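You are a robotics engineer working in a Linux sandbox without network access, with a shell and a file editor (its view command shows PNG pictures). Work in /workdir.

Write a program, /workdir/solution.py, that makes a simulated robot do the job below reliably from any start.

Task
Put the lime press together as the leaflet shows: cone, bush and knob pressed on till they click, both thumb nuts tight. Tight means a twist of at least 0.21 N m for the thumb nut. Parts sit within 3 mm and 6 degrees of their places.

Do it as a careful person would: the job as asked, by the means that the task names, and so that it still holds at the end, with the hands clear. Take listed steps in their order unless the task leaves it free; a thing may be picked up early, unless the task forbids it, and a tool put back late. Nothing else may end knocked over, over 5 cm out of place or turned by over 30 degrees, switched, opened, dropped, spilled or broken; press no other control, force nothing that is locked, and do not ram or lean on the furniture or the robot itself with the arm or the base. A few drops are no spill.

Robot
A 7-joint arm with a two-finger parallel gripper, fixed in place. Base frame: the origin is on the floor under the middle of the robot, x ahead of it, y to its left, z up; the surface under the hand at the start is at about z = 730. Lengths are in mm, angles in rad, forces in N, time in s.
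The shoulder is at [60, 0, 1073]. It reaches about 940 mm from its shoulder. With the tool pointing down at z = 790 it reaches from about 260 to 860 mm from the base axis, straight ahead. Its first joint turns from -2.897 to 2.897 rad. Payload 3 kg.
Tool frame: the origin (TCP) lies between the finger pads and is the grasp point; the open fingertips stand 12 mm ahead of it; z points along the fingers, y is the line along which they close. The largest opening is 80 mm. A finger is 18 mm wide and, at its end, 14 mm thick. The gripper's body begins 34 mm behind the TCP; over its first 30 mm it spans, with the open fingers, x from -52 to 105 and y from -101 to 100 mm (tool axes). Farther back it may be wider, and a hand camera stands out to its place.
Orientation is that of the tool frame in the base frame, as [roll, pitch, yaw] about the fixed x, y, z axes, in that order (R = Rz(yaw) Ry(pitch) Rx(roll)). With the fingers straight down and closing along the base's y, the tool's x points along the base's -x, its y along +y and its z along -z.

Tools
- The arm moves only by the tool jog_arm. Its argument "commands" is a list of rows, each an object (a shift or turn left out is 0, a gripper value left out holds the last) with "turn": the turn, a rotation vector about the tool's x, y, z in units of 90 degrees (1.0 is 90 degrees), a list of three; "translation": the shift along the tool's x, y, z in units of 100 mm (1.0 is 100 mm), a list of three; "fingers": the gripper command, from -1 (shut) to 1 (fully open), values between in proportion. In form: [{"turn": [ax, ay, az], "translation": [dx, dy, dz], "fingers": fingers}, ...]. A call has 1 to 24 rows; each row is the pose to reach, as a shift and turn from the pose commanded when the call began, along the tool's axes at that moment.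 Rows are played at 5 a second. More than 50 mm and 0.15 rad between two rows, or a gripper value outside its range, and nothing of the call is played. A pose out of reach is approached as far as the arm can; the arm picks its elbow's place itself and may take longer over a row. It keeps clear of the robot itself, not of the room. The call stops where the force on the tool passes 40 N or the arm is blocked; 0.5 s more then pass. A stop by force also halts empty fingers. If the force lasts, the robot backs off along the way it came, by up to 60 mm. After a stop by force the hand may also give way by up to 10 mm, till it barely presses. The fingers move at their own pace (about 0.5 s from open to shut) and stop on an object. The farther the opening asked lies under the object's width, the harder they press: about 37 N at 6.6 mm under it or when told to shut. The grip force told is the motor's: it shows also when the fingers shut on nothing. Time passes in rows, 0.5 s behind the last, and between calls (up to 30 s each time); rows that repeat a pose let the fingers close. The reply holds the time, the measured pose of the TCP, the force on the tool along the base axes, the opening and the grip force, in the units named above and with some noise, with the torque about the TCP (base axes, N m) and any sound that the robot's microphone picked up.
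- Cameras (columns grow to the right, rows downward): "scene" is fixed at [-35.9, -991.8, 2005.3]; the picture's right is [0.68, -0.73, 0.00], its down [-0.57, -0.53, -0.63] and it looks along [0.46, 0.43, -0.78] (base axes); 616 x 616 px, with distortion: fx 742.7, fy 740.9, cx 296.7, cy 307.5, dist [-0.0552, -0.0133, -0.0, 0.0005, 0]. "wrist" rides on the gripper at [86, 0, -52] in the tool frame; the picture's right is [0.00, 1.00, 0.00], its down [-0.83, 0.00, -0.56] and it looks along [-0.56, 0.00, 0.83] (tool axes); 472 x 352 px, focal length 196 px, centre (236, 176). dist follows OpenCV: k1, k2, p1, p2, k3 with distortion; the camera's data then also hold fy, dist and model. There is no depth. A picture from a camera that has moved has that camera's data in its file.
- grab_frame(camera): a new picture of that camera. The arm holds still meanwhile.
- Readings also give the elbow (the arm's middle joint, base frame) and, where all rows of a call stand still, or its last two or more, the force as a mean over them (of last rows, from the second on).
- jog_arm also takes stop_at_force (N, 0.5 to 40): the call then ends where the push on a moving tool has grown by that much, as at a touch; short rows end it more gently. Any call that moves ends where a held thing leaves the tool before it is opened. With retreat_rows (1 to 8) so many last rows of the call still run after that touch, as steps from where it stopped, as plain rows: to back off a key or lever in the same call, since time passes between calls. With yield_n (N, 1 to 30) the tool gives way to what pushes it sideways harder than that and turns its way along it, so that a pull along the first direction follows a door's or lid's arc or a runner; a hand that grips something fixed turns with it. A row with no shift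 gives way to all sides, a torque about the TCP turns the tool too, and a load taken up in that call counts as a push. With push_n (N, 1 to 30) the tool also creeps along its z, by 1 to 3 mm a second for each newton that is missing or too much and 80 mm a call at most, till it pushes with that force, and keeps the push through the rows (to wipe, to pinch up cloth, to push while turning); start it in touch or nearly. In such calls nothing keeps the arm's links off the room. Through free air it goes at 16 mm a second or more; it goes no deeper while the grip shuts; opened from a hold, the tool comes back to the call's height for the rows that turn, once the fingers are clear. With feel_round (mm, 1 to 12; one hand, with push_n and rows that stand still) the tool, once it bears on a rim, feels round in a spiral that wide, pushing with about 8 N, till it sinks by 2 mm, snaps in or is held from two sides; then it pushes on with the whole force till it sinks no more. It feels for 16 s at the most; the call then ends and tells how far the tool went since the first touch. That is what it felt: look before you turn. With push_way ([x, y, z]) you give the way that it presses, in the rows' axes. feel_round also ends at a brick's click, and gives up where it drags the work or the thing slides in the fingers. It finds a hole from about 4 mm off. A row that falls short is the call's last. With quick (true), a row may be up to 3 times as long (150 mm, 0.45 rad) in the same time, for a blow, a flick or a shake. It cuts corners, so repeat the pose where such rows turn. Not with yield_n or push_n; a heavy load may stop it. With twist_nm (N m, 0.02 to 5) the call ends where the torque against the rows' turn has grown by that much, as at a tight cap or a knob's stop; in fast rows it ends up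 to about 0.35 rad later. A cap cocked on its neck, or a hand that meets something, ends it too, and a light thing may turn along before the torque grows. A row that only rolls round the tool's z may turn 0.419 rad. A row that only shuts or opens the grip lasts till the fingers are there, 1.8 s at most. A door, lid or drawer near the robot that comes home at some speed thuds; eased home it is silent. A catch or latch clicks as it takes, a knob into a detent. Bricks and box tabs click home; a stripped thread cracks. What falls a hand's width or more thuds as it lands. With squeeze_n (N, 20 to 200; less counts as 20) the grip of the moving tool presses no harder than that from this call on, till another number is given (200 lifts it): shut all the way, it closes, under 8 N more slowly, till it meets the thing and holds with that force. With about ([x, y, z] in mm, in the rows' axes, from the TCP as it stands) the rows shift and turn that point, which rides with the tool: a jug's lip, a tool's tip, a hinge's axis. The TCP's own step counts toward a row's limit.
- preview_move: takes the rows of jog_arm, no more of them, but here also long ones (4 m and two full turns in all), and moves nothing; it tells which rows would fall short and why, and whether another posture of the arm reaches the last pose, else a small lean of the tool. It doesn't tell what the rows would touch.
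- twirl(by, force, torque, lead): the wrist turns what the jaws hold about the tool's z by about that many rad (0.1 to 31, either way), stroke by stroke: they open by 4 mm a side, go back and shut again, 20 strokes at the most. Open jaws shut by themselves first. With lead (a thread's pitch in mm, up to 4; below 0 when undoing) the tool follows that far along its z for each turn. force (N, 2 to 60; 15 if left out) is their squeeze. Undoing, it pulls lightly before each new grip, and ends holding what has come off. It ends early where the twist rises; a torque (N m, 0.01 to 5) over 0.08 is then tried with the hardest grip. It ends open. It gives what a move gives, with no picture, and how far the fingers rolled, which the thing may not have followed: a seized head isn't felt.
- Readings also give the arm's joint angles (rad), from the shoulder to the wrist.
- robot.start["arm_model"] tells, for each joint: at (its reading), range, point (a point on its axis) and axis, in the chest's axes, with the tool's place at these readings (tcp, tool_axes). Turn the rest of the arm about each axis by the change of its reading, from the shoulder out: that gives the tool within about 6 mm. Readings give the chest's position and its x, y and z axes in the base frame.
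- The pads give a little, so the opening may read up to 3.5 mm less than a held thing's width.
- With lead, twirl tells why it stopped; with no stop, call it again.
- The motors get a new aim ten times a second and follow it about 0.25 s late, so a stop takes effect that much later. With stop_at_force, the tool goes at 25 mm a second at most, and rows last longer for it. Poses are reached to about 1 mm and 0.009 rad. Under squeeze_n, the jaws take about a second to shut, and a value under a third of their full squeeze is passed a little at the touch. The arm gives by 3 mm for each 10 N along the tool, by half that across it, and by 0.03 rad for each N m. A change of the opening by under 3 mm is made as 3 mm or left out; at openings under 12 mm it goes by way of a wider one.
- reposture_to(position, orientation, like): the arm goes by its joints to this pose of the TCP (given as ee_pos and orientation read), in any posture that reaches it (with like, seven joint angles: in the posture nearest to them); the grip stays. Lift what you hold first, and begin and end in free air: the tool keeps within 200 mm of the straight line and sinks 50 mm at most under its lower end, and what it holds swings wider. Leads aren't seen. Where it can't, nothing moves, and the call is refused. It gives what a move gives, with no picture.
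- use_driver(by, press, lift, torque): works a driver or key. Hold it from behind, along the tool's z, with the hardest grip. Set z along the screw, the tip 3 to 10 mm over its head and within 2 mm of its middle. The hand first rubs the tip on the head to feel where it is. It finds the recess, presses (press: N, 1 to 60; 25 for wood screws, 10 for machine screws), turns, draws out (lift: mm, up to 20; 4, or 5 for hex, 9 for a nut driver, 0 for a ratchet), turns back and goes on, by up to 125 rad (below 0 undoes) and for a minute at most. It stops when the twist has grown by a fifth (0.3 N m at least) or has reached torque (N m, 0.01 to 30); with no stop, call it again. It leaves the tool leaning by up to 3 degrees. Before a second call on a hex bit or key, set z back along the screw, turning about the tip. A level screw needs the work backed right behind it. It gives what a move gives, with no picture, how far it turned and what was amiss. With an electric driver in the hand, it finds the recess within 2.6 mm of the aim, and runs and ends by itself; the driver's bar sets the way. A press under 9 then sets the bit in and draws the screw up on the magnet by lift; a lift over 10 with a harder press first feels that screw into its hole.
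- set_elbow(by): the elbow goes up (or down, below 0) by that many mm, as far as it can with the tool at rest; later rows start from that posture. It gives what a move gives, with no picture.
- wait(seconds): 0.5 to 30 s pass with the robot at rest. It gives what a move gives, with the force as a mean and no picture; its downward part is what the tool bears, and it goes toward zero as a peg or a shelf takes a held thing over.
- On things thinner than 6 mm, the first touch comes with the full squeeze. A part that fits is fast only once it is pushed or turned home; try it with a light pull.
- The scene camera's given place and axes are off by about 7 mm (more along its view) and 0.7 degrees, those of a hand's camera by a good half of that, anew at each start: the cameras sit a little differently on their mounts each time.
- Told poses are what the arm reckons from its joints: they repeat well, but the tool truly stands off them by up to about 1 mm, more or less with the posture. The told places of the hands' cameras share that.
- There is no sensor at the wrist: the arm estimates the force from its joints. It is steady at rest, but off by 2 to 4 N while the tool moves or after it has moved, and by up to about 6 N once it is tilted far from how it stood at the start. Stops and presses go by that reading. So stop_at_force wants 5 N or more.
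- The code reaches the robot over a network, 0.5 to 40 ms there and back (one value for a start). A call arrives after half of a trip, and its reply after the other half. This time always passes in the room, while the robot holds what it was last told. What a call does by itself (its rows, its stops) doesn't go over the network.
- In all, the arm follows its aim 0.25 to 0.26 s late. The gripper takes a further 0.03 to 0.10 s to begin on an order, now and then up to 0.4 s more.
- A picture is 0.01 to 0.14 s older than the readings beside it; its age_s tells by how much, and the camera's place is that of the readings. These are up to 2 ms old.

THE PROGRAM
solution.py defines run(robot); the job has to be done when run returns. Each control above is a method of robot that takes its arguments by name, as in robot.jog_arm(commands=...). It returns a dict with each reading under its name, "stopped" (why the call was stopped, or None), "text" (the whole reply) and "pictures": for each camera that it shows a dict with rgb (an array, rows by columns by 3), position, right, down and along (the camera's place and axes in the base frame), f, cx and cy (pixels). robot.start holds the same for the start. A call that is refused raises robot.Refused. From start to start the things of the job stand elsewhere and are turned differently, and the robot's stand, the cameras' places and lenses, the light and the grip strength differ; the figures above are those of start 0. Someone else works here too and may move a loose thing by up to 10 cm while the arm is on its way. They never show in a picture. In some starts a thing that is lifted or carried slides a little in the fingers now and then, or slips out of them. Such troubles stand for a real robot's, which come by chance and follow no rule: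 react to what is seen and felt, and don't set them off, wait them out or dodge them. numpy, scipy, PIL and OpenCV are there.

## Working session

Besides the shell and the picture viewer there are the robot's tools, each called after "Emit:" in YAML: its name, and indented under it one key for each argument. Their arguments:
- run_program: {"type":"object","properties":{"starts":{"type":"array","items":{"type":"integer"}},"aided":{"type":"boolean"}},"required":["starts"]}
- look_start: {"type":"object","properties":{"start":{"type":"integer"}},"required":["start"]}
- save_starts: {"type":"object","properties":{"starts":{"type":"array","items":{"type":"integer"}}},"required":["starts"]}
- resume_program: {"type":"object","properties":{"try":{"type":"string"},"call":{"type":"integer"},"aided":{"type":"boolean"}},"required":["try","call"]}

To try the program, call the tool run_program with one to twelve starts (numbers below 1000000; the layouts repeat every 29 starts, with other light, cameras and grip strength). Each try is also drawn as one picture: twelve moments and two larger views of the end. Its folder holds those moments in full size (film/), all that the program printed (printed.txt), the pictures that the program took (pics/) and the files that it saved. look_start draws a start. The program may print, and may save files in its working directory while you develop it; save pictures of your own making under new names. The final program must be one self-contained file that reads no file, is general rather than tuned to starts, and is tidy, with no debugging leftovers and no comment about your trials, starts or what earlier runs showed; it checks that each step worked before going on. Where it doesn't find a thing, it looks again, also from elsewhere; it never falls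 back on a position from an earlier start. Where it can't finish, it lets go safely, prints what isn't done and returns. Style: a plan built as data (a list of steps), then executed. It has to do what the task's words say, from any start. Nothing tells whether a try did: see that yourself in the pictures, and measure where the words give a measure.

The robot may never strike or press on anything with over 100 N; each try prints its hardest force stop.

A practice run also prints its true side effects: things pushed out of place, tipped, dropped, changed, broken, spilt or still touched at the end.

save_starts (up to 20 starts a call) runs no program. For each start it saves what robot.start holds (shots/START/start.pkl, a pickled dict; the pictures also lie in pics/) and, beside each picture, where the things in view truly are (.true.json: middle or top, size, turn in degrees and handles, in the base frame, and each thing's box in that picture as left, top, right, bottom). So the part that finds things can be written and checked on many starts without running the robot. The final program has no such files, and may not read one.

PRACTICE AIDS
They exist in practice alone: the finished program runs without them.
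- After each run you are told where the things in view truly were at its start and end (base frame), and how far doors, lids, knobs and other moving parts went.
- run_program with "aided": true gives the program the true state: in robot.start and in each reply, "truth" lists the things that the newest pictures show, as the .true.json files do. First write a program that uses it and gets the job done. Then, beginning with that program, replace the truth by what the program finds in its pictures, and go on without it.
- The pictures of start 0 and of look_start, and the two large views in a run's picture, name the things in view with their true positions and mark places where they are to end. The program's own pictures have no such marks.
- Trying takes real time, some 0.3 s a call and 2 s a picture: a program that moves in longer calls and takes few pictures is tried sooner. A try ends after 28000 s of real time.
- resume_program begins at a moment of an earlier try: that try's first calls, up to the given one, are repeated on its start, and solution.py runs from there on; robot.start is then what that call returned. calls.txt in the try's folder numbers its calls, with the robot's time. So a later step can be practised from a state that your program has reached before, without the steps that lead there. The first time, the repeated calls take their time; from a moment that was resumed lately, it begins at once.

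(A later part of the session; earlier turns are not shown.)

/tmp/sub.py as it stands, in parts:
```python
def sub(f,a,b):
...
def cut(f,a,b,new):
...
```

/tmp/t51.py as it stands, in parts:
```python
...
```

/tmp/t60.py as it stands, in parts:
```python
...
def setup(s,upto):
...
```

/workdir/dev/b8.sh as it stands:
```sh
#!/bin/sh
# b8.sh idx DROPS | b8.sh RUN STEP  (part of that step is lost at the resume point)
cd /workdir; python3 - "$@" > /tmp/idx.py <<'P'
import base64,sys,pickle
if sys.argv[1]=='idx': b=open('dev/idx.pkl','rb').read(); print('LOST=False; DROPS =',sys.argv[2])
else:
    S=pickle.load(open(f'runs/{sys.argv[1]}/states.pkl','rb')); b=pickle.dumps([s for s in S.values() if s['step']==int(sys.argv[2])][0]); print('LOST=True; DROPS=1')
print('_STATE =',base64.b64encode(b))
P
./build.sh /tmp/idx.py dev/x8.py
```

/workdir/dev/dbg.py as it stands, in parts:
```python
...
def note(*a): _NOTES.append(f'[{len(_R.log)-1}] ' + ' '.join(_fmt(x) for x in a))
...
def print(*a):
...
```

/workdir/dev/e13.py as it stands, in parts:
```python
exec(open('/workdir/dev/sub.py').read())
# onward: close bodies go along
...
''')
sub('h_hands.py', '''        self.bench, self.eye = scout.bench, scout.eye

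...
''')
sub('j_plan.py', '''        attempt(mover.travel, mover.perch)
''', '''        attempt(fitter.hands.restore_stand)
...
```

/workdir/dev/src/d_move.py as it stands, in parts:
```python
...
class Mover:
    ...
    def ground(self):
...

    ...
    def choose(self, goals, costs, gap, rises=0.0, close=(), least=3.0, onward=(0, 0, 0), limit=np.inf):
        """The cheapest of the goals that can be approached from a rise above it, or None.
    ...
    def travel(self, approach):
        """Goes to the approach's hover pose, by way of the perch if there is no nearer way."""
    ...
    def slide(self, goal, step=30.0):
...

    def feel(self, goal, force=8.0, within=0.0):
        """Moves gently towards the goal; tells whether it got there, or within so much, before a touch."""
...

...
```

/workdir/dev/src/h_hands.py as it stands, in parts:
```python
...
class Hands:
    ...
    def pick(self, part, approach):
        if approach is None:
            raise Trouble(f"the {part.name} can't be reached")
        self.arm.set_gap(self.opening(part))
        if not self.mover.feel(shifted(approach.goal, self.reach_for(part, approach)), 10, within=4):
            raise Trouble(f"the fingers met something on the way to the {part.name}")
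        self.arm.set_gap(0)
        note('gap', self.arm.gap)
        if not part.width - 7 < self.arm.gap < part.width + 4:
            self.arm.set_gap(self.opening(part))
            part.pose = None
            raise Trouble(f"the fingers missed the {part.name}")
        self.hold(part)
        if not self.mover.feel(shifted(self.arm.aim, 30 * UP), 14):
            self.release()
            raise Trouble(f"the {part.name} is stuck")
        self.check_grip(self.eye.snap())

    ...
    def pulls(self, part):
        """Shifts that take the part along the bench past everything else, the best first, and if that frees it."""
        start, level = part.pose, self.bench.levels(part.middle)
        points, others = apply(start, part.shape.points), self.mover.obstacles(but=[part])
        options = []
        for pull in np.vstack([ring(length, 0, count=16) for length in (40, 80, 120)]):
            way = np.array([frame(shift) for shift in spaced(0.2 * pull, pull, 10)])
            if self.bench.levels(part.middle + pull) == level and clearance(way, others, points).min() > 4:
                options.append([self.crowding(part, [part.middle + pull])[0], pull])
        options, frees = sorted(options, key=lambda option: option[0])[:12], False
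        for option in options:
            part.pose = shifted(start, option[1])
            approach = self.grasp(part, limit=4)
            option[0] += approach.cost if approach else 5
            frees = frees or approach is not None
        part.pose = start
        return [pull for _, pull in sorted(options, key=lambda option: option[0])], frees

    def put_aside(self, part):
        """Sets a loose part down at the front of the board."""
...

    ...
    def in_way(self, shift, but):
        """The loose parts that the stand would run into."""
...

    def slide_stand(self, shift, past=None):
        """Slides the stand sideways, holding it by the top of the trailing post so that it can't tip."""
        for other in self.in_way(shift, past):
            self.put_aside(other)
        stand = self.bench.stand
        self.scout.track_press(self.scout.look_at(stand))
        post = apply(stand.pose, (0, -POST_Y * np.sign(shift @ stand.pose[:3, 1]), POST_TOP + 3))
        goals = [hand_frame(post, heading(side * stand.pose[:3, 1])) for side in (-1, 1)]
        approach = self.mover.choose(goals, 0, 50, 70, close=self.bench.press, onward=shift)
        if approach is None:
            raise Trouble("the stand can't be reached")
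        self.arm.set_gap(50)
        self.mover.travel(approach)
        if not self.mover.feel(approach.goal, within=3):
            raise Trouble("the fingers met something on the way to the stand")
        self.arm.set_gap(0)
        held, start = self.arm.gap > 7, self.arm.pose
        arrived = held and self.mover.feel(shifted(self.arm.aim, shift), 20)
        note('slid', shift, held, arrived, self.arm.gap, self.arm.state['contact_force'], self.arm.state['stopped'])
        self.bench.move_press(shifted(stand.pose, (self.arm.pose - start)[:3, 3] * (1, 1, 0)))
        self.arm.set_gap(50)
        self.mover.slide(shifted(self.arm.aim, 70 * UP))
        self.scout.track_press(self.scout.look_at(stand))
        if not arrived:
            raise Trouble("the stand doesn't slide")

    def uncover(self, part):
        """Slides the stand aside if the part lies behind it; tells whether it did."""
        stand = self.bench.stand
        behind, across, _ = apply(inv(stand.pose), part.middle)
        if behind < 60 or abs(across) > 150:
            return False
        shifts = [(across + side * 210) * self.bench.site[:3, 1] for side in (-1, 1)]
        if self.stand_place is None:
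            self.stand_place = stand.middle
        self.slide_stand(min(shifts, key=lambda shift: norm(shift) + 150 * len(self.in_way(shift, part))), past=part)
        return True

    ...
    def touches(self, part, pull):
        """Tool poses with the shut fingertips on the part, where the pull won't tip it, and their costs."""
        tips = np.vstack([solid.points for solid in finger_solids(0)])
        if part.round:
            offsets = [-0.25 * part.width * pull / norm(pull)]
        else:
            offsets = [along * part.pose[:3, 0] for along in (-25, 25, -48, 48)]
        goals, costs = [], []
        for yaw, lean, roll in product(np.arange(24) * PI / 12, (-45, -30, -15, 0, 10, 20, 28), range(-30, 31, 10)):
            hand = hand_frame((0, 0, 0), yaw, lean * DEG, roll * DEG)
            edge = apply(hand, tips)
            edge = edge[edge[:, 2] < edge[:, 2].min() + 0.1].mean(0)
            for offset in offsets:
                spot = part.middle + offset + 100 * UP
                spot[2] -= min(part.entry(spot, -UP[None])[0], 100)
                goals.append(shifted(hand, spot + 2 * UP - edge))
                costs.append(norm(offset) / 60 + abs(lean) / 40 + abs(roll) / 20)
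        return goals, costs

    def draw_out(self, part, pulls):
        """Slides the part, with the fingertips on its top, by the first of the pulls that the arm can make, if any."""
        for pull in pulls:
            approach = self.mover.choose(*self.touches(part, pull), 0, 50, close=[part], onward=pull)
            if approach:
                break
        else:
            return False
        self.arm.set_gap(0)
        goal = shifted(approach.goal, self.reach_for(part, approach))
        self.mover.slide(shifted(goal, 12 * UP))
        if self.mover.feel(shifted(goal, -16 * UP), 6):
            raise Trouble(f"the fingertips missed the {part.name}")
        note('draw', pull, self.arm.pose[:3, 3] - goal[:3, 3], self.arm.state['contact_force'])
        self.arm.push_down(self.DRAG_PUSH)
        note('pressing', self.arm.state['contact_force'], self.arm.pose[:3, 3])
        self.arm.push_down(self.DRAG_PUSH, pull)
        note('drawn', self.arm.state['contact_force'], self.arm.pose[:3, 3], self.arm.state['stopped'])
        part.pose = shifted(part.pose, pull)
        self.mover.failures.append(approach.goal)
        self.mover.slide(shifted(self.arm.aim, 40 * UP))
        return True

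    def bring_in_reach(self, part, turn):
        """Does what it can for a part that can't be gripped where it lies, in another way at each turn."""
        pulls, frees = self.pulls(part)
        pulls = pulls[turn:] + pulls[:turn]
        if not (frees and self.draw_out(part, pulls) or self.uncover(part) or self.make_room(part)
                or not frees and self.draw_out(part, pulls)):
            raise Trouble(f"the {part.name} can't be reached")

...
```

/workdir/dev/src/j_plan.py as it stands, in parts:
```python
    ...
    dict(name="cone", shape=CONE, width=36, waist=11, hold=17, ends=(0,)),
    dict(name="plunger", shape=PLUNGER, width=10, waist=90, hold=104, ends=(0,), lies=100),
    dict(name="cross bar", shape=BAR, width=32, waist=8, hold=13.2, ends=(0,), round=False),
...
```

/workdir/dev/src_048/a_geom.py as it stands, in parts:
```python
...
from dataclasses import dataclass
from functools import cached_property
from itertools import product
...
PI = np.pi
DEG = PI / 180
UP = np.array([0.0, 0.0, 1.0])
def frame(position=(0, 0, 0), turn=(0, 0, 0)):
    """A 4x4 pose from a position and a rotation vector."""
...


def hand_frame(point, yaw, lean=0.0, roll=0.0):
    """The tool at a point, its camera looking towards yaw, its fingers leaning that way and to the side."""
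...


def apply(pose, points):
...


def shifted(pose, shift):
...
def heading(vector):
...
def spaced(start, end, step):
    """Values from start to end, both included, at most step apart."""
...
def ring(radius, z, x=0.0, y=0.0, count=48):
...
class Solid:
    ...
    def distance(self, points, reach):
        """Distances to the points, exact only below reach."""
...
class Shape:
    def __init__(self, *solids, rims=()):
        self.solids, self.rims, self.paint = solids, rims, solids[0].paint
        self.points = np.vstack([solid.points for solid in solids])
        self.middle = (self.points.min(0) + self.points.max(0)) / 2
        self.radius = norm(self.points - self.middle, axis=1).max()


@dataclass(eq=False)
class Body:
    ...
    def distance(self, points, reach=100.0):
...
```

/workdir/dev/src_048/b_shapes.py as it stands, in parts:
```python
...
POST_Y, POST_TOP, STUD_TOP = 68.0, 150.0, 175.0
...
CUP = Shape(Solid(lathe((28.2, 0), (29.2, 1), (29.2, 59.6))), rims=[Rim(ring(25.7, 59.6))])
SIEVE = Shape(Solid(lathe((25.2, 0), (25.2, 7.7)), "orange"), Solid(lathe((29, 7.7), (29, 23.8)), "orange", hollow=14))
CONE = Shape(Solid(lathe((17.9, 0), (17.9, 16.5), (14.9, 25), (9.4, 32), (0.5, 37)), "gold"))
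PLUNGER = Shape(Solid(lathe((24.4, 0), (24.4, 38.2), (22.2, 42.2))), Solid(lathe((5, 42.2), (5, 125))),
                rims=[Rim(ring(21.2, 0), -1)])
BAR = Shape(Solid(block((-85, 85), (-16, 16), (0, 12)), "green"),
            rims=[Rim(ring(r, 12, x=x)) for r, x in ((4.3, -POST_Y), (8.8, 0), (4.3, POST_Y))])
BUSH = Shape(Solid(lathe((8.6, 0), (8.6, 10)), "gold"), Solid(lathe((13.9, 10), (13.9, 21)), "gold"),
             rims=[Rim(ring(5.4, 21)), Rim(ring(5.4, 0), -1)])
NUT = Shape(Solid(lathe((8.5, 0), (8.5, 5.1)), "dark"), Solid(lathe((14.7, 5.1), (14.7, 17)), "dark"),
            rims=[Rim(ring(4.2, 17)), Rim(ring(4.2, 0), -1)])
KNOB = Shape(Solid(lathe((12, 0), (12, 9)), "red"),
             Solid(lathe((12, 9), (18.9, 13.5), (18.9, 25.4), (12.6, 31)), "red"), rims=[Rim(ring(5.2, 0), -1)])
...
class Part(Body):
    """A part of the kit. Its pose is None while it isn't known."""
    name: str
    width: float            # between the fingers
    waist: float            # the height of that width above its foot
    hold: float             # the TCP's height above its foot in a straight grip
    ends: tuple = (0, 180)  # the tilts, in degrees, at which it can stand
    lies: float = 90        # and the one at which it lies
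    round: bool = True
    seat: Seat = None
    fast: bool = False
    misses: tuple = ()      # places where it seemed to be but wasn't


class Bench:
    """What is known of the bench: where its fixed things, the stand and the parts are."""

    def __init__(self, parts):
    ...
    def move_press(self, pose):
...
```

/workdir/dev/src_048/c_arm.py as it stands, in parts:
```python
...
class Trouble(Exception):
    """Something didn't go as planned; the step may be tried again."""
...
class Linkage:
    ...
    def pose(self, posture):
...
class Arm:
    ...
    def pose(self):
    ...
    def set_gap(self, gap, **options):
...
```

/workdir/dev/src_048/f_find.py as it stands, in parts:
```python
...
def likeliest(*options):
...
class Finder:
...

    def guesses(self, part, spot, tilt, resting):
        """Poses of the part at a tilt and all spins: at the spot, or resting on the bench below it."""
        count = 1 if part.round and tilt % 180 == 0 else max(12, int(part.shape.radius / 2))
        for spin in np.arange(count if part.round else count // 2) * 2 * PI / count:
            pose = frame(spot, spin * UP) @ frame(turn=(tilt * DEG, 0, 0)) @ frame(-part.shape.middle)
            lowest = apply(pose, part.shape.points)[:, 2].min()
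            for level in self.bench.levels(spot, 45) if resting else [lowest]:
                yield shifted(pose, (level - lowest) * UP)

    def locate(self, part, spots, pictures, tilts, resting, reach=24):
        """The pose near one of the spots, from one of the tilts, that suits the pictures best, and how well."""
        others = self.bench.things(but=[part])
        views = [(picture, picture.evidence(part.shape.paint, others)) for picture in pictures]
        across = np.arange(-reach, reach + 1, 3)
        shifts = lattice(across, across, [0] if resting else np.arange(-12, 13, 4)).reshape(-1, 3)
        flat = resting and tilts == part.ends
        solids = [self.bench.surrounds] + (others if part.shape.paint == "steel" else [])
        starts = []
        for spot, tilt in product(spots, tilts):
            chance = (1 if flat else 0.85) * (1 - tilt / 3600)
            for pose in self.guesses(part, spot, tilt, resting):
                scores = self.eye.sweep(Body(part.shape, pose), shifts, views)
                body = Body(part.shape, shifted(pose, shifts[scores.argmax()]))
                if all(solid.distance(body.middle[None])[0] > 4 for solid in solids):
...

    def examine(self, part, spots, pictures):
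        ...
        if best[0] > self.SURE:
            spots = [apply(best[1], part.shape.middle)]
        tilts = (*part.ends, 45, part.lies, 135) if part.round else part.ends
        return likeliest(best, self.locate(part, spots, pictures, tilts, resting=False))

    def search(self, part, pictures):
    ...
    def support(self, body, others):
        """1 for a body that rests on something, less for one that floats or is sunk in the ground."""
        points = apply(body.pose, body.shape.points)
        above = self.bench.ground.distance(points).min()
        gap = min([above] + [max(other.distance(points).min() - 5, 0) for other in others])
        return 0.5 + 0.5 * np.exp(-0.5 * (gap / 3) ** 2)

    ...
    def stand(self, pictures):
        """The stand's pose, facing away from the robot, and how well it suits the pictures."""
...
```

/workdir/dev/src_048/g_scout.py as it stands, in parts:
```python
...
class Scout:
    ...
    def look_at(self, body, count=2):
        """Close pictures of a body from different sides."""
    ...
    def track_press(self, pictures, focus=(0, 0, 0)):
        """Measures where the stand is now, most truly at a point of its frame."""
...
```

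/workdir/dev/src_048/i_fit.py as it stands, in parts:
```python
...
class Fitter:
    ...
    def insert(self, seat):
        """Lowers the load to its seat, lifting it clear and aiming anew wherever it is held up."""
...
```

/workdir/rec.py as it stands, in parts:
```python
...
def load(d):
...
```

```bash
cd /workdir; cat > dev/e14.py <<'E'
exec(open('/workdir/dev/sub.py').read())
sub('j_plan.py','lies=100','lies=103')
sub('f_find.py','''    def guesses(self, part, spot, tilt, resting):
        """Poses of the part at a tilt and all spins: at the spot, or resting on the bench below it."""
        count = 1 if part.round and tilt % 180 == 0 else max(12, int(part.shape.radius / 2))
''','''    def guesses(self, part, spot, tilt, resting, reach):
        """Poses of the part at a tilt and all spins: at the spot, or resting on the bench below it."""
        fineness = 24 / reach if resting and part.round else 0.5
        count = 1 if part.round and tilt % 180 == 0 else max(12, int(fineness * part.shape.radius))
''')
sub('f_find.py','self.guesses(part, spot, tilt, resting)','self.guesses(part, spot, tilt, resting, reach)')
sub('f_find.py','''            spots = [apply(best[1], part.shape.middle)]
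''','''            spots = [apply(best[1], part.shape.middle)]
        elif part.round:
            best = likeliest(best, self.locate(part, spots, pictures, (part.lies,), resting=True))
''')
sub('f_find.py','''        above = self.bench.ground.distance(points).min()
''','''        above = min(self.bench.ground.distance(points).min(), self.bench.surrounds.distance(points).min() + 4)
''')
sub('f_find.py','sunk in the ground','sunk in the bench')
E
cat /tmp/t49.py | head -30; python3 - <<'E'
exec(open('/tmp/t49.py').read().split("def maps")[0])
for i,c in enumerate(cases): print(i,c['d'][5:],c['kind'],c['t']['name'][:7],c['t']['tilt'],end=' | ')
E
```

```text
exec(open('/workdir/dev/lib.py').read())
from multiprocessing import Pool
cases=pickle.load(open('/tmp/steel.pkl','rb'))
def setup(c):
    arm=Arm(FakeRobot(c['start'])); eye=Eye(arm); eye.mount,eye.bleed,site=c['cal']
    bench=Bench([Part(pose=None,**e) for e in KIT]); bench.set_site(site)
    for t in c['T']:
        if t['name'] in SH and t['name'] not in('plunger','steel juice cup') and t['tilt']<5:
            p=next((p for p in bench.parts if p.shape is SH[t['name']] and p.pose is None),None)
            if p: p.pose=frame(t['centre'],t['yaw']*DEG*UP)@frame(-p.shape.middle)
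    part=next(p for p in bench.parts if p.shape is SH[c['name']])
    return eye,bench,part,[Picture(s,eye,g) for s,g in zip(c['shots'],c['gaps'])]
def maps(p,v):
    right, down = np.gradient(p.smooth, axis=(1, 0))
    across = [np.sqrt(np.square(x * right + y * down).mean(2)) for x, y, _ in ring(1, 0, count=16)[:8].tolist()]
    lo,hi=(p.grain,2*p.grain+0.025) if v[0]==0 else (0.5*p.grain,2*p.grain+0.012)
    M=[ramp(across[i] - across[i - 4], lo,hi).astype(np.float32) for i in range(8)]
    if v[1]: M=[m-v[1]*cv2.blur(m,(15,15)) for m in M]
    M=np.array(M)
    if v[2]: M[:,p.silhouette(p.blinds)]=0.1
    return M
V=[(0,0,0),(0,1,0),(0,1,1),(1,0,0),(1,1,1),(1,1.5,1)]
def job(c):
    eye,bench,part,P=setup(c); f=Finder(eye,bench); t=c['t']; ac=np.arange(-48,49,3); sh=lattice(ac,ac,[0]).reshape(-1,3)
    MM=[np.stack([maps(p,v) for v in V],-1) for p in P]
    lying=t['tilt']>20; tilt=(100 if part.name=='plunger' else 90)*DEG*lying; n=1 if not lying else 36 if part.name=='plunger' else 16
    spots=apply(bench.site,lattice(*(np.arange(*span,96)+48 for span in f.AREA),[20])).reshape(-1,3); out=[]; t0=time.time()
    for spot in spots:
      for level in bench.levels(spot,50):
        for spin in np.arange(n)*2*PI/n:
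0 030_start0 first steel j 0 | 1 030_start0 first plunger 0 | 2 030_start0 survey steel j 0 | 3 030_start0 survey plunger 0 | 4 030_start1 first steel j 0 | 5 030_start1 first plunger 0 | 6 030_start1 survey steel j 0 | 7 030_start1 survey plunger 0 | 8 030_start15 first steel j 0 | 9 030_start15 first plunger 0 | 10 030_start15 survey steel j 0 | 11 030_start15 survey plunger 0 | 12 030_start19 first steel j 0 | 13 030_start19 first plunger 0 | 14 030_start19 survey steel j 0 | 15 030_start19 survey plunger 0 | 16 030_start25 first steel j 0 | 17 030_start25 first plunger 0 | 18 030_start25 survey steel j 0 | 19 030_start25 survey plunger 0 | 20 030_start9 first steel j 0 | 21 030_start9 first plunger 0 | 22 030_start9 survey steel j 0 | 23 030_start9 survey plunger 0 | 24 031_start10 first steel j 0 | 25 031_start10 first plunger 0 | 26 031_start10 survey steel j 0 | 27 031_start10 survey plunger 0 | 28 031_start11 first steel j 0 | 29 031_start11 first plunger 0 | 30 031_start11 survey steel j 0 | 31 031_start11 survey plunger 0 | 32 031_start12 first steel j 0 | 33 031_start12 first plunger 0 | 34 031_start12 survey steel j 0 | 35 031_start12 survey plunger 0 | 36 031_start14 first steel j 0 | 37 031_start14 first plunger 0 | 38 031_start14 survey steel j 0 | 39 031_start14 survey plunger 0 | 40 031_start16 first steel j 0 | 41 031_start16 first plunger 0 | 42 031_start16 survey steel j 0 | 43 031_start16 survey plunger 0 | 44 031_start3 first steel j 0 | 45 031_start3 first plunger 0 | 46 031_start3 survey steel j 0 | 47 031_start3 survey plunger 0 | 48 031_start4 first steel j 0 | 49 031_start4 first plunger 0 | 50 031_start4 survey steel j 0 | 51 031_start4 survey plunger 0 | 52 031_start6 first steel j 0 | 53 031_start6 first plunger 0 | 54 031_start6 survey steel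 j 0 | 55 031_start6 survey plunger 0 | 56 031_start8 first steel j 0 | 57 031_start8 first plunger 0 | 58 031_start8 survey steel j 0 | 59 031_start8 survey plunger 0 | 60 032_start17 first steel j 0 | 61 032_start17 first plunger 0 | 62 032_start17 survey steel j 0 | 63 032_start17 survey plunger 0 | 64 032_start18 first steel j 0 | 65 032_start18 first plunger 0 | 66 032_start18 survey steel j 0 | 67 032_start18 survey plunger 0 | 68 032_start2 first steel j 0 | 69 032_start2 first plunger 0 | 70 032_start2 survey steel j 0 | 71 032_start2 survey plunger 0 | 72 032_start21 first steel j 0 | 73 032_start21 first plunger 0 | 74 032_start21 survey steel j 0 | 75 032_start21 survey plunger 0 | 76 032_start22 first steel j 0 | 77 032_start22 first plunger 0 | 78 032_start22 survey steel j 0 | 79 032_start22 survey plunger 0 | 80 032_start24 first steel j 0 | 81 032_start24 first plunger 0 | 82 032_start24 survey steel j 0 | 83 032_start24 survey plunger 0 | 84 032_start26 first steel j 0 | 85 032_start26 first plunger 0 | 86 032_start26 survey steel j 0 | 87 032_start26 survey plunger 0 | 88 032_start27 first steel j 0 | 89 032_start27 first plunger 0 | 90 032_start27 survey steel j 0 | 91 032_start27 survey plunger 0 | 92 032_start28 first steel j 0 | 93 032_start28 first plunger 0 | 94 032_start28 survey steel j 0 | 95 032_start28 survey plunger 0 | 96 034_start113 first steel j 0 | 97 034_start113 first plunger 0 | 98 034_start113 survey steel j 0 | 99 034_start113 survey plunger 0 | 100 034_start113 lying steel j 90 | 101 034_start113 close steel j 90 | 102 034_start113 close steel j 90 | 103 034_start113 lying plunger 103 | 104 034_start113 lying plunger 103 | 105 034_start113 lying plunger 103 | 106 034_start113 lying plunger 103 | 107 034_start204 first steel j 0 |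 108 034_start204 first plunger 0 | 109 034_start204 survey steel j 0 | 110 034_start204 survey plunger 0 | 111 034_start204 lying plunger 94 | 112 034_start306 first steel j 0 | 113 034_start306 first plunger 0 | 114 034_start306 survey steel j 0 | 115 034_start306 survey plunger 0 | 116 034_start306 lying steel j 90 | 117 034_start306 lying steel j 90 | 118 034_start306 lying steel j 90 | 119 034_start306 lying steel j 90 | 120 034_start306 lying plunger 103 | 121 034_start306 lying plunger 103 | 122 034_start306 close plunger 103 | 123 034_start306 lying plunger 103 | 124 034_start306 lying plunger 103 | 125 034_start306 close plunger 103 | 126 034_start306 close plunger 103 | 127 034_start306 close plunger 103 | 128 034_start306 lying plunger 103 | 
```

```bash
cd /workdir; K='[[k] for k in (101,102,122,125,126,127,100,103,104,105,111,116,120,121,123,128)]'; python3 /tmp/t51.py "$K" > /tmp/old.txt; python3 dev/e14.py; python3 /tmp/t51.py "$K" > /tmp/new.txt; paste /tmp/old.txt <(cut -d' ' -f5- /tmp/new.txt)
```

```text
[101] 034_start113 close cup 0.69 1.0 90 90 1	0.69 1.0 90 90 2
[102] 034_start113 close cup 0.68 1.4 90 90 1	0.68 1.4 90 90 2
[122] 034_start306 close plunger 0.46 5.0 102 103 2	0.48 4.6 103 103 2
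[125] 034_start306 close plunger 0.5 3.2 100 103 2	0.51 3.6 102 103 2
[126] 034_start306 close plunger 0.5 3.5 99 103 2	0.6 1.3 102 103 2
[127] 034_start306 close plunger 0.53 3.0 101 103 1	0.51 4.0 103 103 2
[100] 034_start113 lying cup 0.55 1.2 91 90 15	0.55 1.2 91 90 15
[103] 034_start113 lying plunger 0.58 1.0 103 103 27	0.58 1.0 103 103 27
[104] 034_start113 lying plunger 0.55 1.6 102 103 23	0.55 1.7 102 103 23
[105] 034_start113 lying plunger 0.53 2.3 100 103 19	0.53 2.2 100 103 19
[111] 034_start204 lying plunger 0.51 2.8 92 94 23	0.51 2.8 92 94 23
[116] 034_start306 lying cup 0.54 1.5 89 90 14	0.47 3.9 91 90 16
[120] 034_start306 lying plunger 0.6 3.3 100 103 19	0.59 3.0 100 103 21
[121] 034_start306 lying plunger 0.59 2.9 99 103 26	0.56 2.4 102 103 28
[123] 034_start306 lying plunger 0.49 2.7 103 103 23	0.49 2.7 103 103 23
[128] 034_start306 lying plunger 0.48 4.2 99 103 26	0.48 4.4 100 103 27
```

```bash
cd /workdir; cat > dev/e15.py <<'E'
exec(open('/workdir/dev/sub.py').read())
sub('a_geom.py','''        self.radius = norm(self.points - self.middle, axis=1).max()
''','''        self.radius = norm(self.points - self.middle, axis=1).max()
        radii = norm(self.points[:, :2], axis=1)
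        self.girth, self.belly = radii.max(), self.points[radii > radii.max() - 0.5].mean(0)
''')
sub('b_shapes.py','''    misses: tuple = ()      # places where it seemed to be but wasn't
''','''    misses: tuple = ()      # places where it seemed to be but wasn't

    @property
    def rolls(self):
        return self.round and abs(self.pose[2, 2]) < 0.7
''')
sub('h_hands.py','''        options = []
        for pull in np.vstack([ring(length, 0, count=16) for length in (40, 80, 120)]):
            way = np.array([frame(shift) for shift in spaced(0.2 * pull, pull, 10)])
''','''        options, lengths = [], (2.4 * part.shape.girth,) if part.rolls else (40, 80, 120)
        for pull in np.vstack([ring(length, 0, count=16) for length in lengths]):
            way = np.array([frame(shift) for shift in spaced(0.3 * pull, pull, 10)])
''')
sub('h_hands.py','''            offsets = [-0.25 * part.width * pull / norm(pull)]
''','''            offsets = [-0.5 * part.shape.girth * pull / norm(pull)]
''')
sub('h_hands.py','''                spot = part.middle + offset + 100 * UP
''','''                spot = apply(part.pose, part.shape.belly) + offset + 100 * UP
''')
sub('h_hands.py','''        part.pose = shifted(part.pose, pull)
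        self.mover.failures''','''        part.pose = shifted(part.pose, 0.6 * pull if part.rolls else pull)
        self.mover.failures''')
cut('h_hands.py','''        if not (frees and self.draw_out''','''            raise Trouble(f"the {part.name} can't be reached")

    def hold''','''        draw, clear = partial(self.draw_out, pulls=pulls[turn:] + pulls[:turn]), self.make_room
        remedies = [draw, clear] if frees else [clear, draw]
        remedies.insert(2 if turn < 4 else 0, self.uncover)
        if not any(remedy(part) for remedy in remedies):
''')
sub('h_hands.py','''        pulls = pulls[turn:] + pulls[:turn]
''','')
sub('a_geom.py','from functools import cached_property','from functools import cached_property, partial')
E
python3 dev/e15.py; python3 - <<'E'
exec(open('/workdir/dev/lib.py').read())
for n in (CUP,SIEVE,CONE,PLUNGER,BAR,BUSH,NUT,KNOB): print(n.girth,n.belly)
E
./dev/b8.sh 049_start1025 4
```

```text
29.200000000000003 [-0.   0.  30.3]
29.000000000000004 [-0.   -0.   15.75]
17.900000000000002 [-0.   -0.    8.25]
24.400000000000002 [ 0.   0.  19.1]
86.49277426467485 [0. 0. 6.]
13.900000000000002 [-0.   0.  15.5]
14.700000000000001 [-0.   -0.   11.05]
18.9 [-0.    0.   19.45]
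1928 solution.py
```

Emit:
resume_program:
  try: "048_start1025"
  call: 204
  aided: true

```text
start 1025: the program ran to its end; ended at 629 s after 154 calls; force stops 0; side effects: none; picture: runs/052_start1025/film.png
truly, at the start (base frame, mm): steel juice cup middle [754.0, 109.0, 772.0], turned -54.0 degrees; pip sieve middle [486.0, 139.0, 754.0], turned 25.0 degrees; plunger middle [667.0, 307.0, 804.0], turned -50.0 degrees; cross bar middle [675.0, -365.0, 748.0], turned -176.0 degrees; ribbed cone middle [552.0, 0.0, 760.0], turned -58.0 degrees; guide bush middle [617.0, -459.0, 752.0], turned -153.0 degrees; thumb nut middle [545.0, -112.0, 750.0], turned -63.0 degrees; thumb nut middle [646.0, -304.0, 750.0], turned 134.0 degrees; push knob middle [581.0, -218.0, 757.0], turned -27.0 degrees; press stand middle [682.0, -50.0, 829.0], turned -90.0 degrees; white board middle [662.0, -50.0, 742.0], turned -90.0 degrees
truly, at the end (base frame, mm): steel juice cup middle [680.0, -15.0, 786.0], turned -115.0 degrees; pip sieve middle [679.0, -15.0, 820.0], turned -20.0 degrees; plunger middle [808.0, -77.0, 760.0], turned -177.0 degrees; cross bar middle [675.0, -365.0, 748.0], turned -176.0 degrees; ribbed cone middle [679.0, -15.0, 840.0], turned -120.0 degrees; guide bush middle [617.0, -459.0, 752.0], turned -153.0 degrees; thumb nut middle [545.0, -112.0, 750.0], turned -63.0 degrees; thumb nut middle [646.0, -304.0, 750.0], turned 134.0 degrees; push knob middle [581.0, -218.0, 757.0], turned -27.0 degrees; press stand middle [679.0, -16.0, 829.0], turned -90.0 degrees; white board middle [662.0, -50.0, 742.0], turned -90.0 degrees
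['plunger lost @0: FAIL 139']
```

```bash
cd /workdir; cut -c1-150 runs/052_start1025/notes.txt | head -90
```

```text
[10] stock 0.58 0.63 [-0.69  0.62]
[10] find plunger 0.22 [ 559.3 -499.3  805.1] t0 (true [808.0, -78.0, 760.0] t103)
[14] sits plunger [0.06 0.09] 1.7 [683.5 -48.9 889.8] t1 (true [808.0, -78.0, 760.0] t103)
[20] find plunger 0.48 [808.3 -76.9 762. ] t102 (true [808.0, -78.0, 760.0] t103)
[24] inspect plunger 0.37 [805.6 -76.2 762.2] t98 (true [808.0, -78.0, 760.0] t103)
[33] slid [  0.69 183.1    0.  ] True False 13.8 [1.3, 4.4, -5.5] stopped in row 5: the force on the tool changed by as much as was asked; the command
[39] ## Trouble: the stand doesn't slide
[50] stock 0.61 0.63 [-0.31 -0.87]
[54] inspect plunger 0.45 [804.6 -77.5 763.2] t100 (true [808.0, -78.0, 760.0] t103)
[63] slid [  0.65 174.55   0.  ] True False 13.8 [-1.7, 7.4, -2.4] stopped in row 5: the force on the tool changed by as much as was asked; the comman
[69] ## Trouble: the stand doesn't slide
[78] stock 0.65 0.66 [-0.29 -0.18]
[82] inspect plunger 0.46 [805.3 -77.5 762.4] t100 (true [808.0, -77.0, 760.0] t103)
[91] slid [  0.63 167.37   0.  ] True False 13.8 [-1.7, 8.7, -0.2] stopped in row 8: the force on the tool changed by as much as was asked; the comman
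[97] ## Trouble: the stand doesn't slide
[106] stock 0.62 0.68 [0.69 0.17]
[111] inspect plunger 0.5 [808.5 -77.2 761.7] t103 (true [808.0, -77.0, 760.0] t103)
[121] slid [  0.57 151.46   0.  ] True False 13.8 [-2.7, 10.9, -1.0] stopped in row 5: the force on the tool changed by as much as was asked; the comm
[127] ## Trouble: the stand doesn't slide
[138] stock 0.64 0.65 [-0.29 -0.38]
[148] slid [  4.47 -42.9    0.  ] True False 13.8 [1.2, -8.3, -0.6] stopped in row 6: the force on the tool changed by as much as was asked; the comma
[154] ## Trouble: the stand doesn't slide
cpu 105 pics 49 calls 155
```

```bash
cd /workdir; python3 - <<'E'
import pickle
L=pickle.load(open('runs/052_start1025/rec.pkl','rb'))
for i in list(range(29,36))+list(range(60,65))+list(range(88,93)):
    n,kw,e,t=L[i]; print(i,n,e.get('ee_pos'),e.get('contact_force'),e.get('ft_torque'),e.get('finger_gap'),e.get('grasp_force'),e.get('clock'),(e.get('stopped') or '')[:200])
E
```

```text
29 jog_arm [730.9, -134.5, 1040.9] [0.4, 0.8, 0.8] [0.03, -0.05, 0.17] 49.9 0.1 406.4 
30 reposture_to [681.8, -117.2, 966.8] [1.3, 0.9, -1.0] [0.04, 0.03, 0.16] 49.9 0.1 407.9 
31 jog_arm [681.5, -116.9, 895.7] [1.2, 1.3, 1.2] [-0.08, 0.03, 0.16] 49.9 0.1 412.0 
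32 jog_arm [681.9, -117.1, 895.8] [3.9, 0.8, 1.6] [-0.06, 0.11, 0.15] 13.8 44.2 412.9 
33 jog_arm [680.7, -109.2, 895.6] [1.3, 4.4, -5.5] [0.31, 0.02, 0.17] 13.8 44.1 414.5 stopped in row 5: the force on the tool changed by as much as was asked; the commanded pose now lies on the row's line, as far along as the tool got
34 jog_arm [680.7, -109.1, 895.6] [1.2, -0.8, 0.6] [0.19, 0.07, 0.13] 49.9 0.0 415.8 
35 jog_arm [681.1, -112.1, 969.9] [1.9, 1.3, -0.7] [0.0, 0.04, -0.01] 49.9 0.1 416.9 
60 reposture_to [680.5, -109.7, 966.5] [1.0, -0.4, 0.8] [0.18, 0.11, 0.1] 49.9 0.0 463.9 
61 jog_arm [680.7, -109.7, 896.1] [1.6, 0.0, 0.7] [-0.07, 0.08, 0.27] 49.9 0.1 468.1 
62 jog_arm [680.6, -109.7, 896.0] [1.0, 0.1, 0.7] [-0.07, 0.06, 0.27] 13.8 44.0 469.0 
63 jog_arm [680.3, -101.9, 895.7] [-1.7, 7.4, -2.4] [-0.03, 0.14, 0.02] 13.8 44.2 470.5 stopped in row 5: the force on the tool changed by as much as was asked; the commanded pose now lies on the row's line, as far along as the tool got
64 jog_arm [680.3, -101.8, 895.8] [1.1, -0.6, 0.5] [-0.02, 0.16, 0.06] 49.9 0.0 471.9 
88 reposture_to [680.2, -102.5, 966.1] [0.5, 1.4, 0.6] [0.04, 0.12, 0.11] 49.9 0.1 517.5 
89 jog_arm [679.6, -102.3, 896.4] [0.9, 0.9, 0.0] [0.03, -0.04, 0.19] 49.9 0.0 521.6 
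90 jog_arm [679.9, -102.3, 896.5] [1.4, -0.4, 0.9] [0.1, -0.11, 0.12] 13.8 43.8 522.5 
91 jog_arm [678.9, -84.2, 895.7] [-1.7, 8.7, -0.2] [-0.08, -0.08, 0.19] 13.8 44.2 524.6 stopped in row 8: the force on the tool changed by as much as was asked; the commanded pose now lies on the row's line, as far along as the tool got
92 jog_arm [678.9, -84.2, 895.7] [0.7, 1.4, 0.2] [-0.04, 0.0, 0.25] 49.9 0.1 526.0 
```

```bash
cd /workdir; cat > /tmp/t65.py <<'E'
exec(open('/tmp/t60.py').read().split("if __name__")[0])
for s in map(int,sys.argv[1:]):
  for upto in (4,9):
    f=setup(s,upto); m=f.mover; stand=f.bench.stand; home=stand.pose; out=f'{s} {home[:2,3].round()} up{upto}:'
    for p in f.bench.parts:
        if not p.seat and p.pose is not None and abs(apply(inv(home),p.middle)[0])<110: p.pose=None
    for y0,d in ((0,200),(200,-200),(0,-200),(-200,200)):
        f.bench.move_press(home@frame((0,y0,0))); shift=d*home[:3,1]; goals=[];costs=[];par=list(product((-1,1),(50,70,90,110),range(0,360,15),(-85,-75,-65,-55,55,70))); t=time.time()
        for side,h,yaw,lean in par:
            goals.append(hand_frame(apply(stand.pose,(0,side*POST_Y,h)),heading(home[:3,0])+yaw*DEG,lean*DEG)); costs.append(h/50-0.3*side*np.sign(d))
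        a=m.choose(goals,costs,80,[215-p[1] for p in par],close=f.bench.press,onward=shift)
        out+=f'  {y0}>{y0+d} '+('NONE' if a is None else f'{par[np.argmin([norm(g-a.goal) for g in goals])]} c{a.cost:.1f}')+f' {time.time()-t:.0f}s'
    print(out,flush=True)
E
python3 /tmp/t65.py 10 8 0 > /tmp/a.txt 2>&1 & python3 /tmp/t65.py 20 25 27 > /tmp/b.txt 2>&1; wait; cat /tmp/a.txt /tmp/b.txt
```

```text
10 [682. -50.] up4:  0>200 (-1, 50, 270, -85) c1.4 9s  200>0 (-1, 50, 270, -85) c0.8 2s  0>-200 (-1, 70, 225, -75) c1.4 6s  -200>0 (1, 50, 90, -85) c0.8 1s
10 [682. -50.] up9:  0>200 (-1, 50, 270, -85) c1.4 7s  200>0 (-1, 50, 270, -85) c0.8 2s  0>-200 (1, 50, 105, -85) c1.4 7s  -200>0 (1, 50, 90, -85) c0.8 1s
8 [588. 447.] up4:  0>200 (-1, 50, 270, -75) c1.4 8s  200>0 (-1, 50, 255, -75) c0.8 2s  0>-200 (-1, 70, 225, -75) c1.4 6s  -200>0 (1, 50, 90, -85) c0.8 1s
8 [588. 447.] up9:  0>200 (-1, 70, 255, -85) c1.8 15s  200>0 (-1, 70, 255, -85) c1.2 3s  0>-200 (1, 50, 90, -85) c1.4 7s  -200>0 (1, 50, 90, -85) c0.8 1s
0 [ 682. -100.] up4:  0>200 (-1, 50, 270, -85) c1.4 8s  200>0 (-1, 50, 270, -85) c0.8 1s  0>-200 (-1, 70, 225, -75) c1.4 7s  -200>0 (1, 50, 90, -85) c0.8 1s
0 [ 682. -100.] up9:  0>200 (-1, 50, 270, -85) c1.4 8s  200>0 (-1, 50, 270, -85) c0.8 1s  0>-200 (1, 50, 90, -85) c1.4 5s  -200>0 (1, 50, 90, -85) c0.8 1s
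20 [624. 482.] up4:  0>200 (-1, 50, 240, -75) c1.4 5s  200>0 (-1, 50, 255, -75) c0.8 1s  0>-200 (-1, 70, 225, -75) c1.4 4s  -200>0 (1, 50, 120, -85) c0.8 1s
20 [624. 482.] up9:  0>200 (-1, 70, 255, -85) c1.8 12s  200>0 (-1, 70, 255, -85) c1.2 3s  0>-200 (1, 50, 120, -85) c1.4 6s  -200>0 (1, 50, 105, -85) c0.8 1s
25 [732. -50.] up4:  0>200 (-1, 50, 240, -75) c1.4 8s  200>0 (-1, 50, 270, -75) c0.8 2s  0>-200 (-1, 70, 225, -75) c1.4 8s  -200>0 (1, 50, 105, -85) c0.8 1s
25 [732. -50.] up9:  0>200 (-1, 50, 225, -85) c1.7 9s  200>0 (-1, 50, 270, -85) c1.1 2s  0>-200 (1, 50, 120, -85) c1.4 7s  -200>0 (1, 50, 105, -85) c0.8 1s
27 [ 412. -553.] up4:  0>200 (-1, 50, 240, -75) c1.4 8s  200>0 (-1, 50, 255, -75) c0.8 1s  0>-200 (-1, 70, 225, -75) c1.4 6s  -200>0 (1, 50, 90, -85) c0.8 1s
27 [ 412. -553.] up9:  0>200 (-1, 50, 225, -85) c1.7 8s  200>0 (-1, 50, 225, -85) c1.1 3s  0>-200 (1, 50, 90, -85) c1.4 6s  -200>0 (1, 50, 90, -85) c0.8 1s
```

```bash
cd /workdir; cat > dev/e16.py <<'E'
exec(open('/workdir/dev/sub.py').read())
cut('h_hands.py','    def slide_stand(','    def uncover(','''    def slide_stand(self, shift, past=None):
        """Slides the stand sideways, holding a post low down so that it doesn't tip."""
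        for other in self.in_way(shift, past):
            self.put_aside(other)
        stand = self.bench.stand
        self.scout.track_press(self.scout.look_at(stand))
        ways = product((-POST_Y, POST_Y), (60, 75, 90), np.arange(24) * PI / 12, (-80, -70, -60))
        goals = [hand_frame(apply(stand.pose, (0, y, z)), yaw, lean * DEG) for y, z, yaw, lean in ways]
        heights = np.array(goals)[:, 2, 3] - self.bench.top
        approach = self.mover.choose(goals, heights / 50, 80, STUD_TOP + 40 - heights, self.bench.press, onward=shift)
        if approach is None:
            raise Trouble("the stand can't be reached")
        self.arm.set_gap(80)
        self.mover.travel(approach)
        if not self.mover.feel(approach.goal, 12, within=3):
            raise Trouble("the fingers met something on the way to the stand")
        self.arm.set_gap(0)
        self.mover.slide(shifted(self.arm.aim, 2 * UP))
        held, start = self.arm.gap > 7, self.arm.pose
        arrived = held and self.mover.feel(shifted(self.arm.aim, shift), 25, within=10)
        note('slid', shift, held, arrived, self.arm.gap, self.arm.state['contact_force'], self.arm.state['stopped'], (inv(stand.pose) @ approach.goal)[:3, 2:].ravel())
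        moved = (self.arm.pose - start)[:3, 3] * (1, 1, 0)
        self.bench.move_press(shifted(stand.pose, moved))
        self.mover.slide(shifted(self.arm.aim, -2 * UP))
        self.arm.set_gap(80)
        self.mover.slide(shifted(approach.hover, moved))
        self.scout.track_press(self.scout.look_at(stand))
        if not arrived:
            raise Trouble("the stand doesn't slide")

''')
E
python3 dev/e16.py; ./dev/b8.sh 049_start1025 4
```

```text
1932 solution.py
```

Emit:
resume_program:
  try: "048_start1025"
  call: 204
  aided: true

```text
start 1025: the program ran to its end; ended at 785 s after 224 calls; force stops 0; side effects: none; picture: runs/053_start1025/film.png
truly, at the start (base frame, mm): steel juice cup middle [754.0, 109.0, 772.0], turned -54.0 degrees; pip sieve middle [486.0, 139.0, 754.0], turned 25.0 degrees; plunger middle [667.0, 307.0, 804.0], turned -50.0 degrees; cross bar middle [675.0, -365.0, 748.0], turned -176.0 degrees; ribbed cone middle [552.0, 0.0, 760.0], turned -58.0 degrees; guide bush middle [617.0, -459.0, 752.0], turned -153.0 degrees; thumb nut middle [545.0, -112.0, 750.0], turned -63.0 degrees; thumb nut middle [646.0, -304.0, 750.0], turned 134.0 degrees; push knob middle [581.0, -218.0, 757.0], turned -27.0 degrees; press stand middle [682.0, -50.0, 829.0], turned -90.0 degrees; white board middle [662.0, -50.0, 742.0], turned -90.0 degrees
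truly, at the end (base frame, mm): steel juice cup middle [682.0, -44.0, 786.0], turned -115.0 degrees; pip sieve middle [682.0, -45.0, 820.0], turned -21.0 degrees; plunger middle [683.0, -44.0, 884.0], turned -132.0 degrees; cross bar middle [675.0, -365.0, 748.0], turned -176.0 degrees; guide bush middle [617.0, -459.0, 752.0], turned -153.0 degrees; thumb nut middle [545.0, -112.0, 750.0], turned -63.0 degrees; thumb nut middle [646.0, -304.0, 750.0], turned 134.0 degrees; push knob middle [581.0, -218.0, 757.0], turned -27.0 degrees; press stand middle [682.0, -45.0, 829.0], turned -90.0 degrees; white board middle [662.0, -50.0, 742.0], turned -90.0 degrees
['plunger lost @0: ok 225']
```

```bash
cd /workdir; cut -c1-190 runs/053_start1025/notes.txt | head -100
```

```text
[10] stock 0.58 0.62 [-0.28  0.83]
[10] find plunger 0.25 [479.2 352.5 762.5] t106 (true [808.0, -78.0, 760.0] t103)
[14] sits plunger [0.06 0.08] 1.7 [684.  -49.1 889.7] t2 (true [808.0, -78.0, 760.0] t103)
[20] find plunger 0.23 [366.1 331.3 755.5] t94 (true [808.0, -78.0, 760.0] t103)
[30] find plunger 0.37 [801.3 -77.2 761.7] t98 (true [808.0, -78.0, 760.0] t103)
[34] inspect plunger 0.42 [806.1 -77.  761.2] t103 (true [808.0, -78.0, 760.0] t103)
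[54] slid [  0.68 182.07   0.  ] True True 13.5 [1.4, -16.5, -5.8] None [  0.25   0.     0.95 -68.    -0.17  60.  ]
[64] track [0.64 0.64] [-2.56 -0.52] 1.02 rough [-2.51 -0.72] [681.01 127.  ]
[70] inspect plunger 0.41 [804.2 -77.1 763.7] t100 (true [808.0, -77.0, 760.0] t103)
[74] hover 0.38 [ 0.11 -1.29 -0.87] cost 2.46 lean 30
[77] draw [-54.1   22.41   0.  ] [ 0.11 -0.35 -3.7 ] [4.4, -0.6, 0.3]
[78] pressing [4.5, 0.2, 7.7] [825.7 -51.4 804.7]
[79] drawn [2.4, -1.7, -0.3] [769.5 -30.  773.6] None
[87] inspect plunger 0.08 [793.7 -50.5 804.5] t0 (true [714.0, -116.0, 760.0] t103)
[87] find plunger 0.61 [ 714.7 -115.4  760.9] t102 (true [714.0, -116.0, 760.0] t103)
[91] inspect plunger 0.58 [ 714.3 -115.2  761.5] t102 (true [714.0, -116.0, 760.0] t103)
[96] hover 0.84 [-0.05  0.6  -0.42] cost 7.18 lean 7
[99] gap 8.8
[102] stage [551.45  -8.02 772.34] cost 6.12 tilt 90
[131] slid [   1.24 -175.87    0.  ] True True 13.5 [-2.8, 7.0, -3.9] None [ -0.24  -0.     0.96 -68.    -0.17  60.  ]
[140] track [0.66 0.66] [1.   0.82] -1.07 rough [1.09 0.7 ] [682.58 -43.66]
[144] inspect plunger 0.42 [548.7  16.5 761. ] t103 (true [546.0, 14.0, 760.0] t103)
[150] hover 0.46 [-0.04  0.27 -0.09] cost 7.84 lean 21
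[153] gap 9.1
[156] stage [563.03 220.88 832.81] cost 1.73 tilt 8
[157] ##   [157] STOPPED jog_arm: stopped in row 4: the held thing left the tool; the commanded pose is now the measured one F=[-1.8, -0.3, 0.6] p=[564.0, -2.7, 880.0]
[157] ## Trouble: the plunger slipped out of the fingers
[169] stock 0.65 0.65 [-0.35  0.09]
[169] find plunger 0.51 [553.9  11.3 764.2] t100 (true [553.0, 11.0, 760.0] t103)
[173] inspect plunger 0.37 [552.7   8.6 763.8] t99 (true [553.0, 11.0, 760.0] t103)
[178] hover 0.44 [0.75 2.36 0.08] cost 6.8 lean 21
[181] gap 8.8
[183] grip [0.29 0.28 0.22 0.63 0.2  0.03 0.  ] [-87.89   0.    22.07 -78.42] [-87.24  -0.14  29.25 -78.15]
[184] stage [541.72 221.46 837.1 ] cost 1.14 tilt 4
[202] inspect plunger 0.83 [546.1 220.  804.7] t0 (true [546.0, 220.0, 804.0] t0)
[205] hover 0.78 [-0.36  0.32  0.  ] cost 0.01 lean 0
[208] gap 9.4
[213] line up 90 drop 0 cost 0.02
[214] mate 0.85 [1.02 0.52]
[217] insert [-0.51  0.1 ] short by 0.3 [1.9, -1.0, -0.1]
[224] sits plunger [0.67 0.68] 0.7 [683.  -43.3 885. ] t0 (true [683.0, -44.0, 884.0] t0)
cpu 159 pics 52 calls 225
```

View /workdir/runs/053_start1025/film.png

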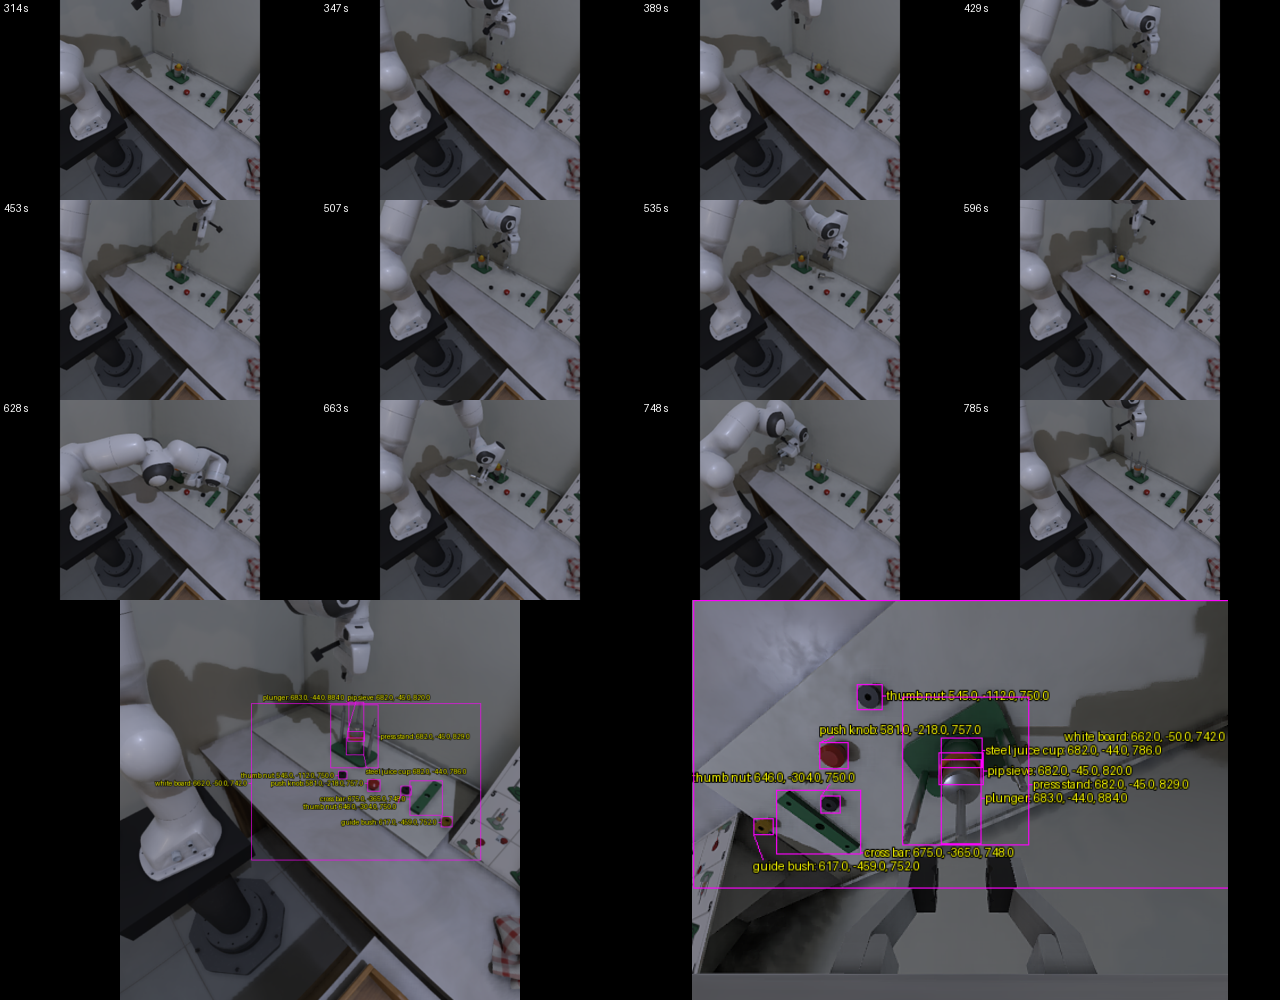

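```bash
cd /workdir; sed -i 's/shifted(self.arm.aim, shift), 25, within=10/shifted(self.arm.aim, shift), 30, within=10/' dev/src/h_hands.py; ./dev/b8.sh idx 1
```

```text
1932 solution.py
```

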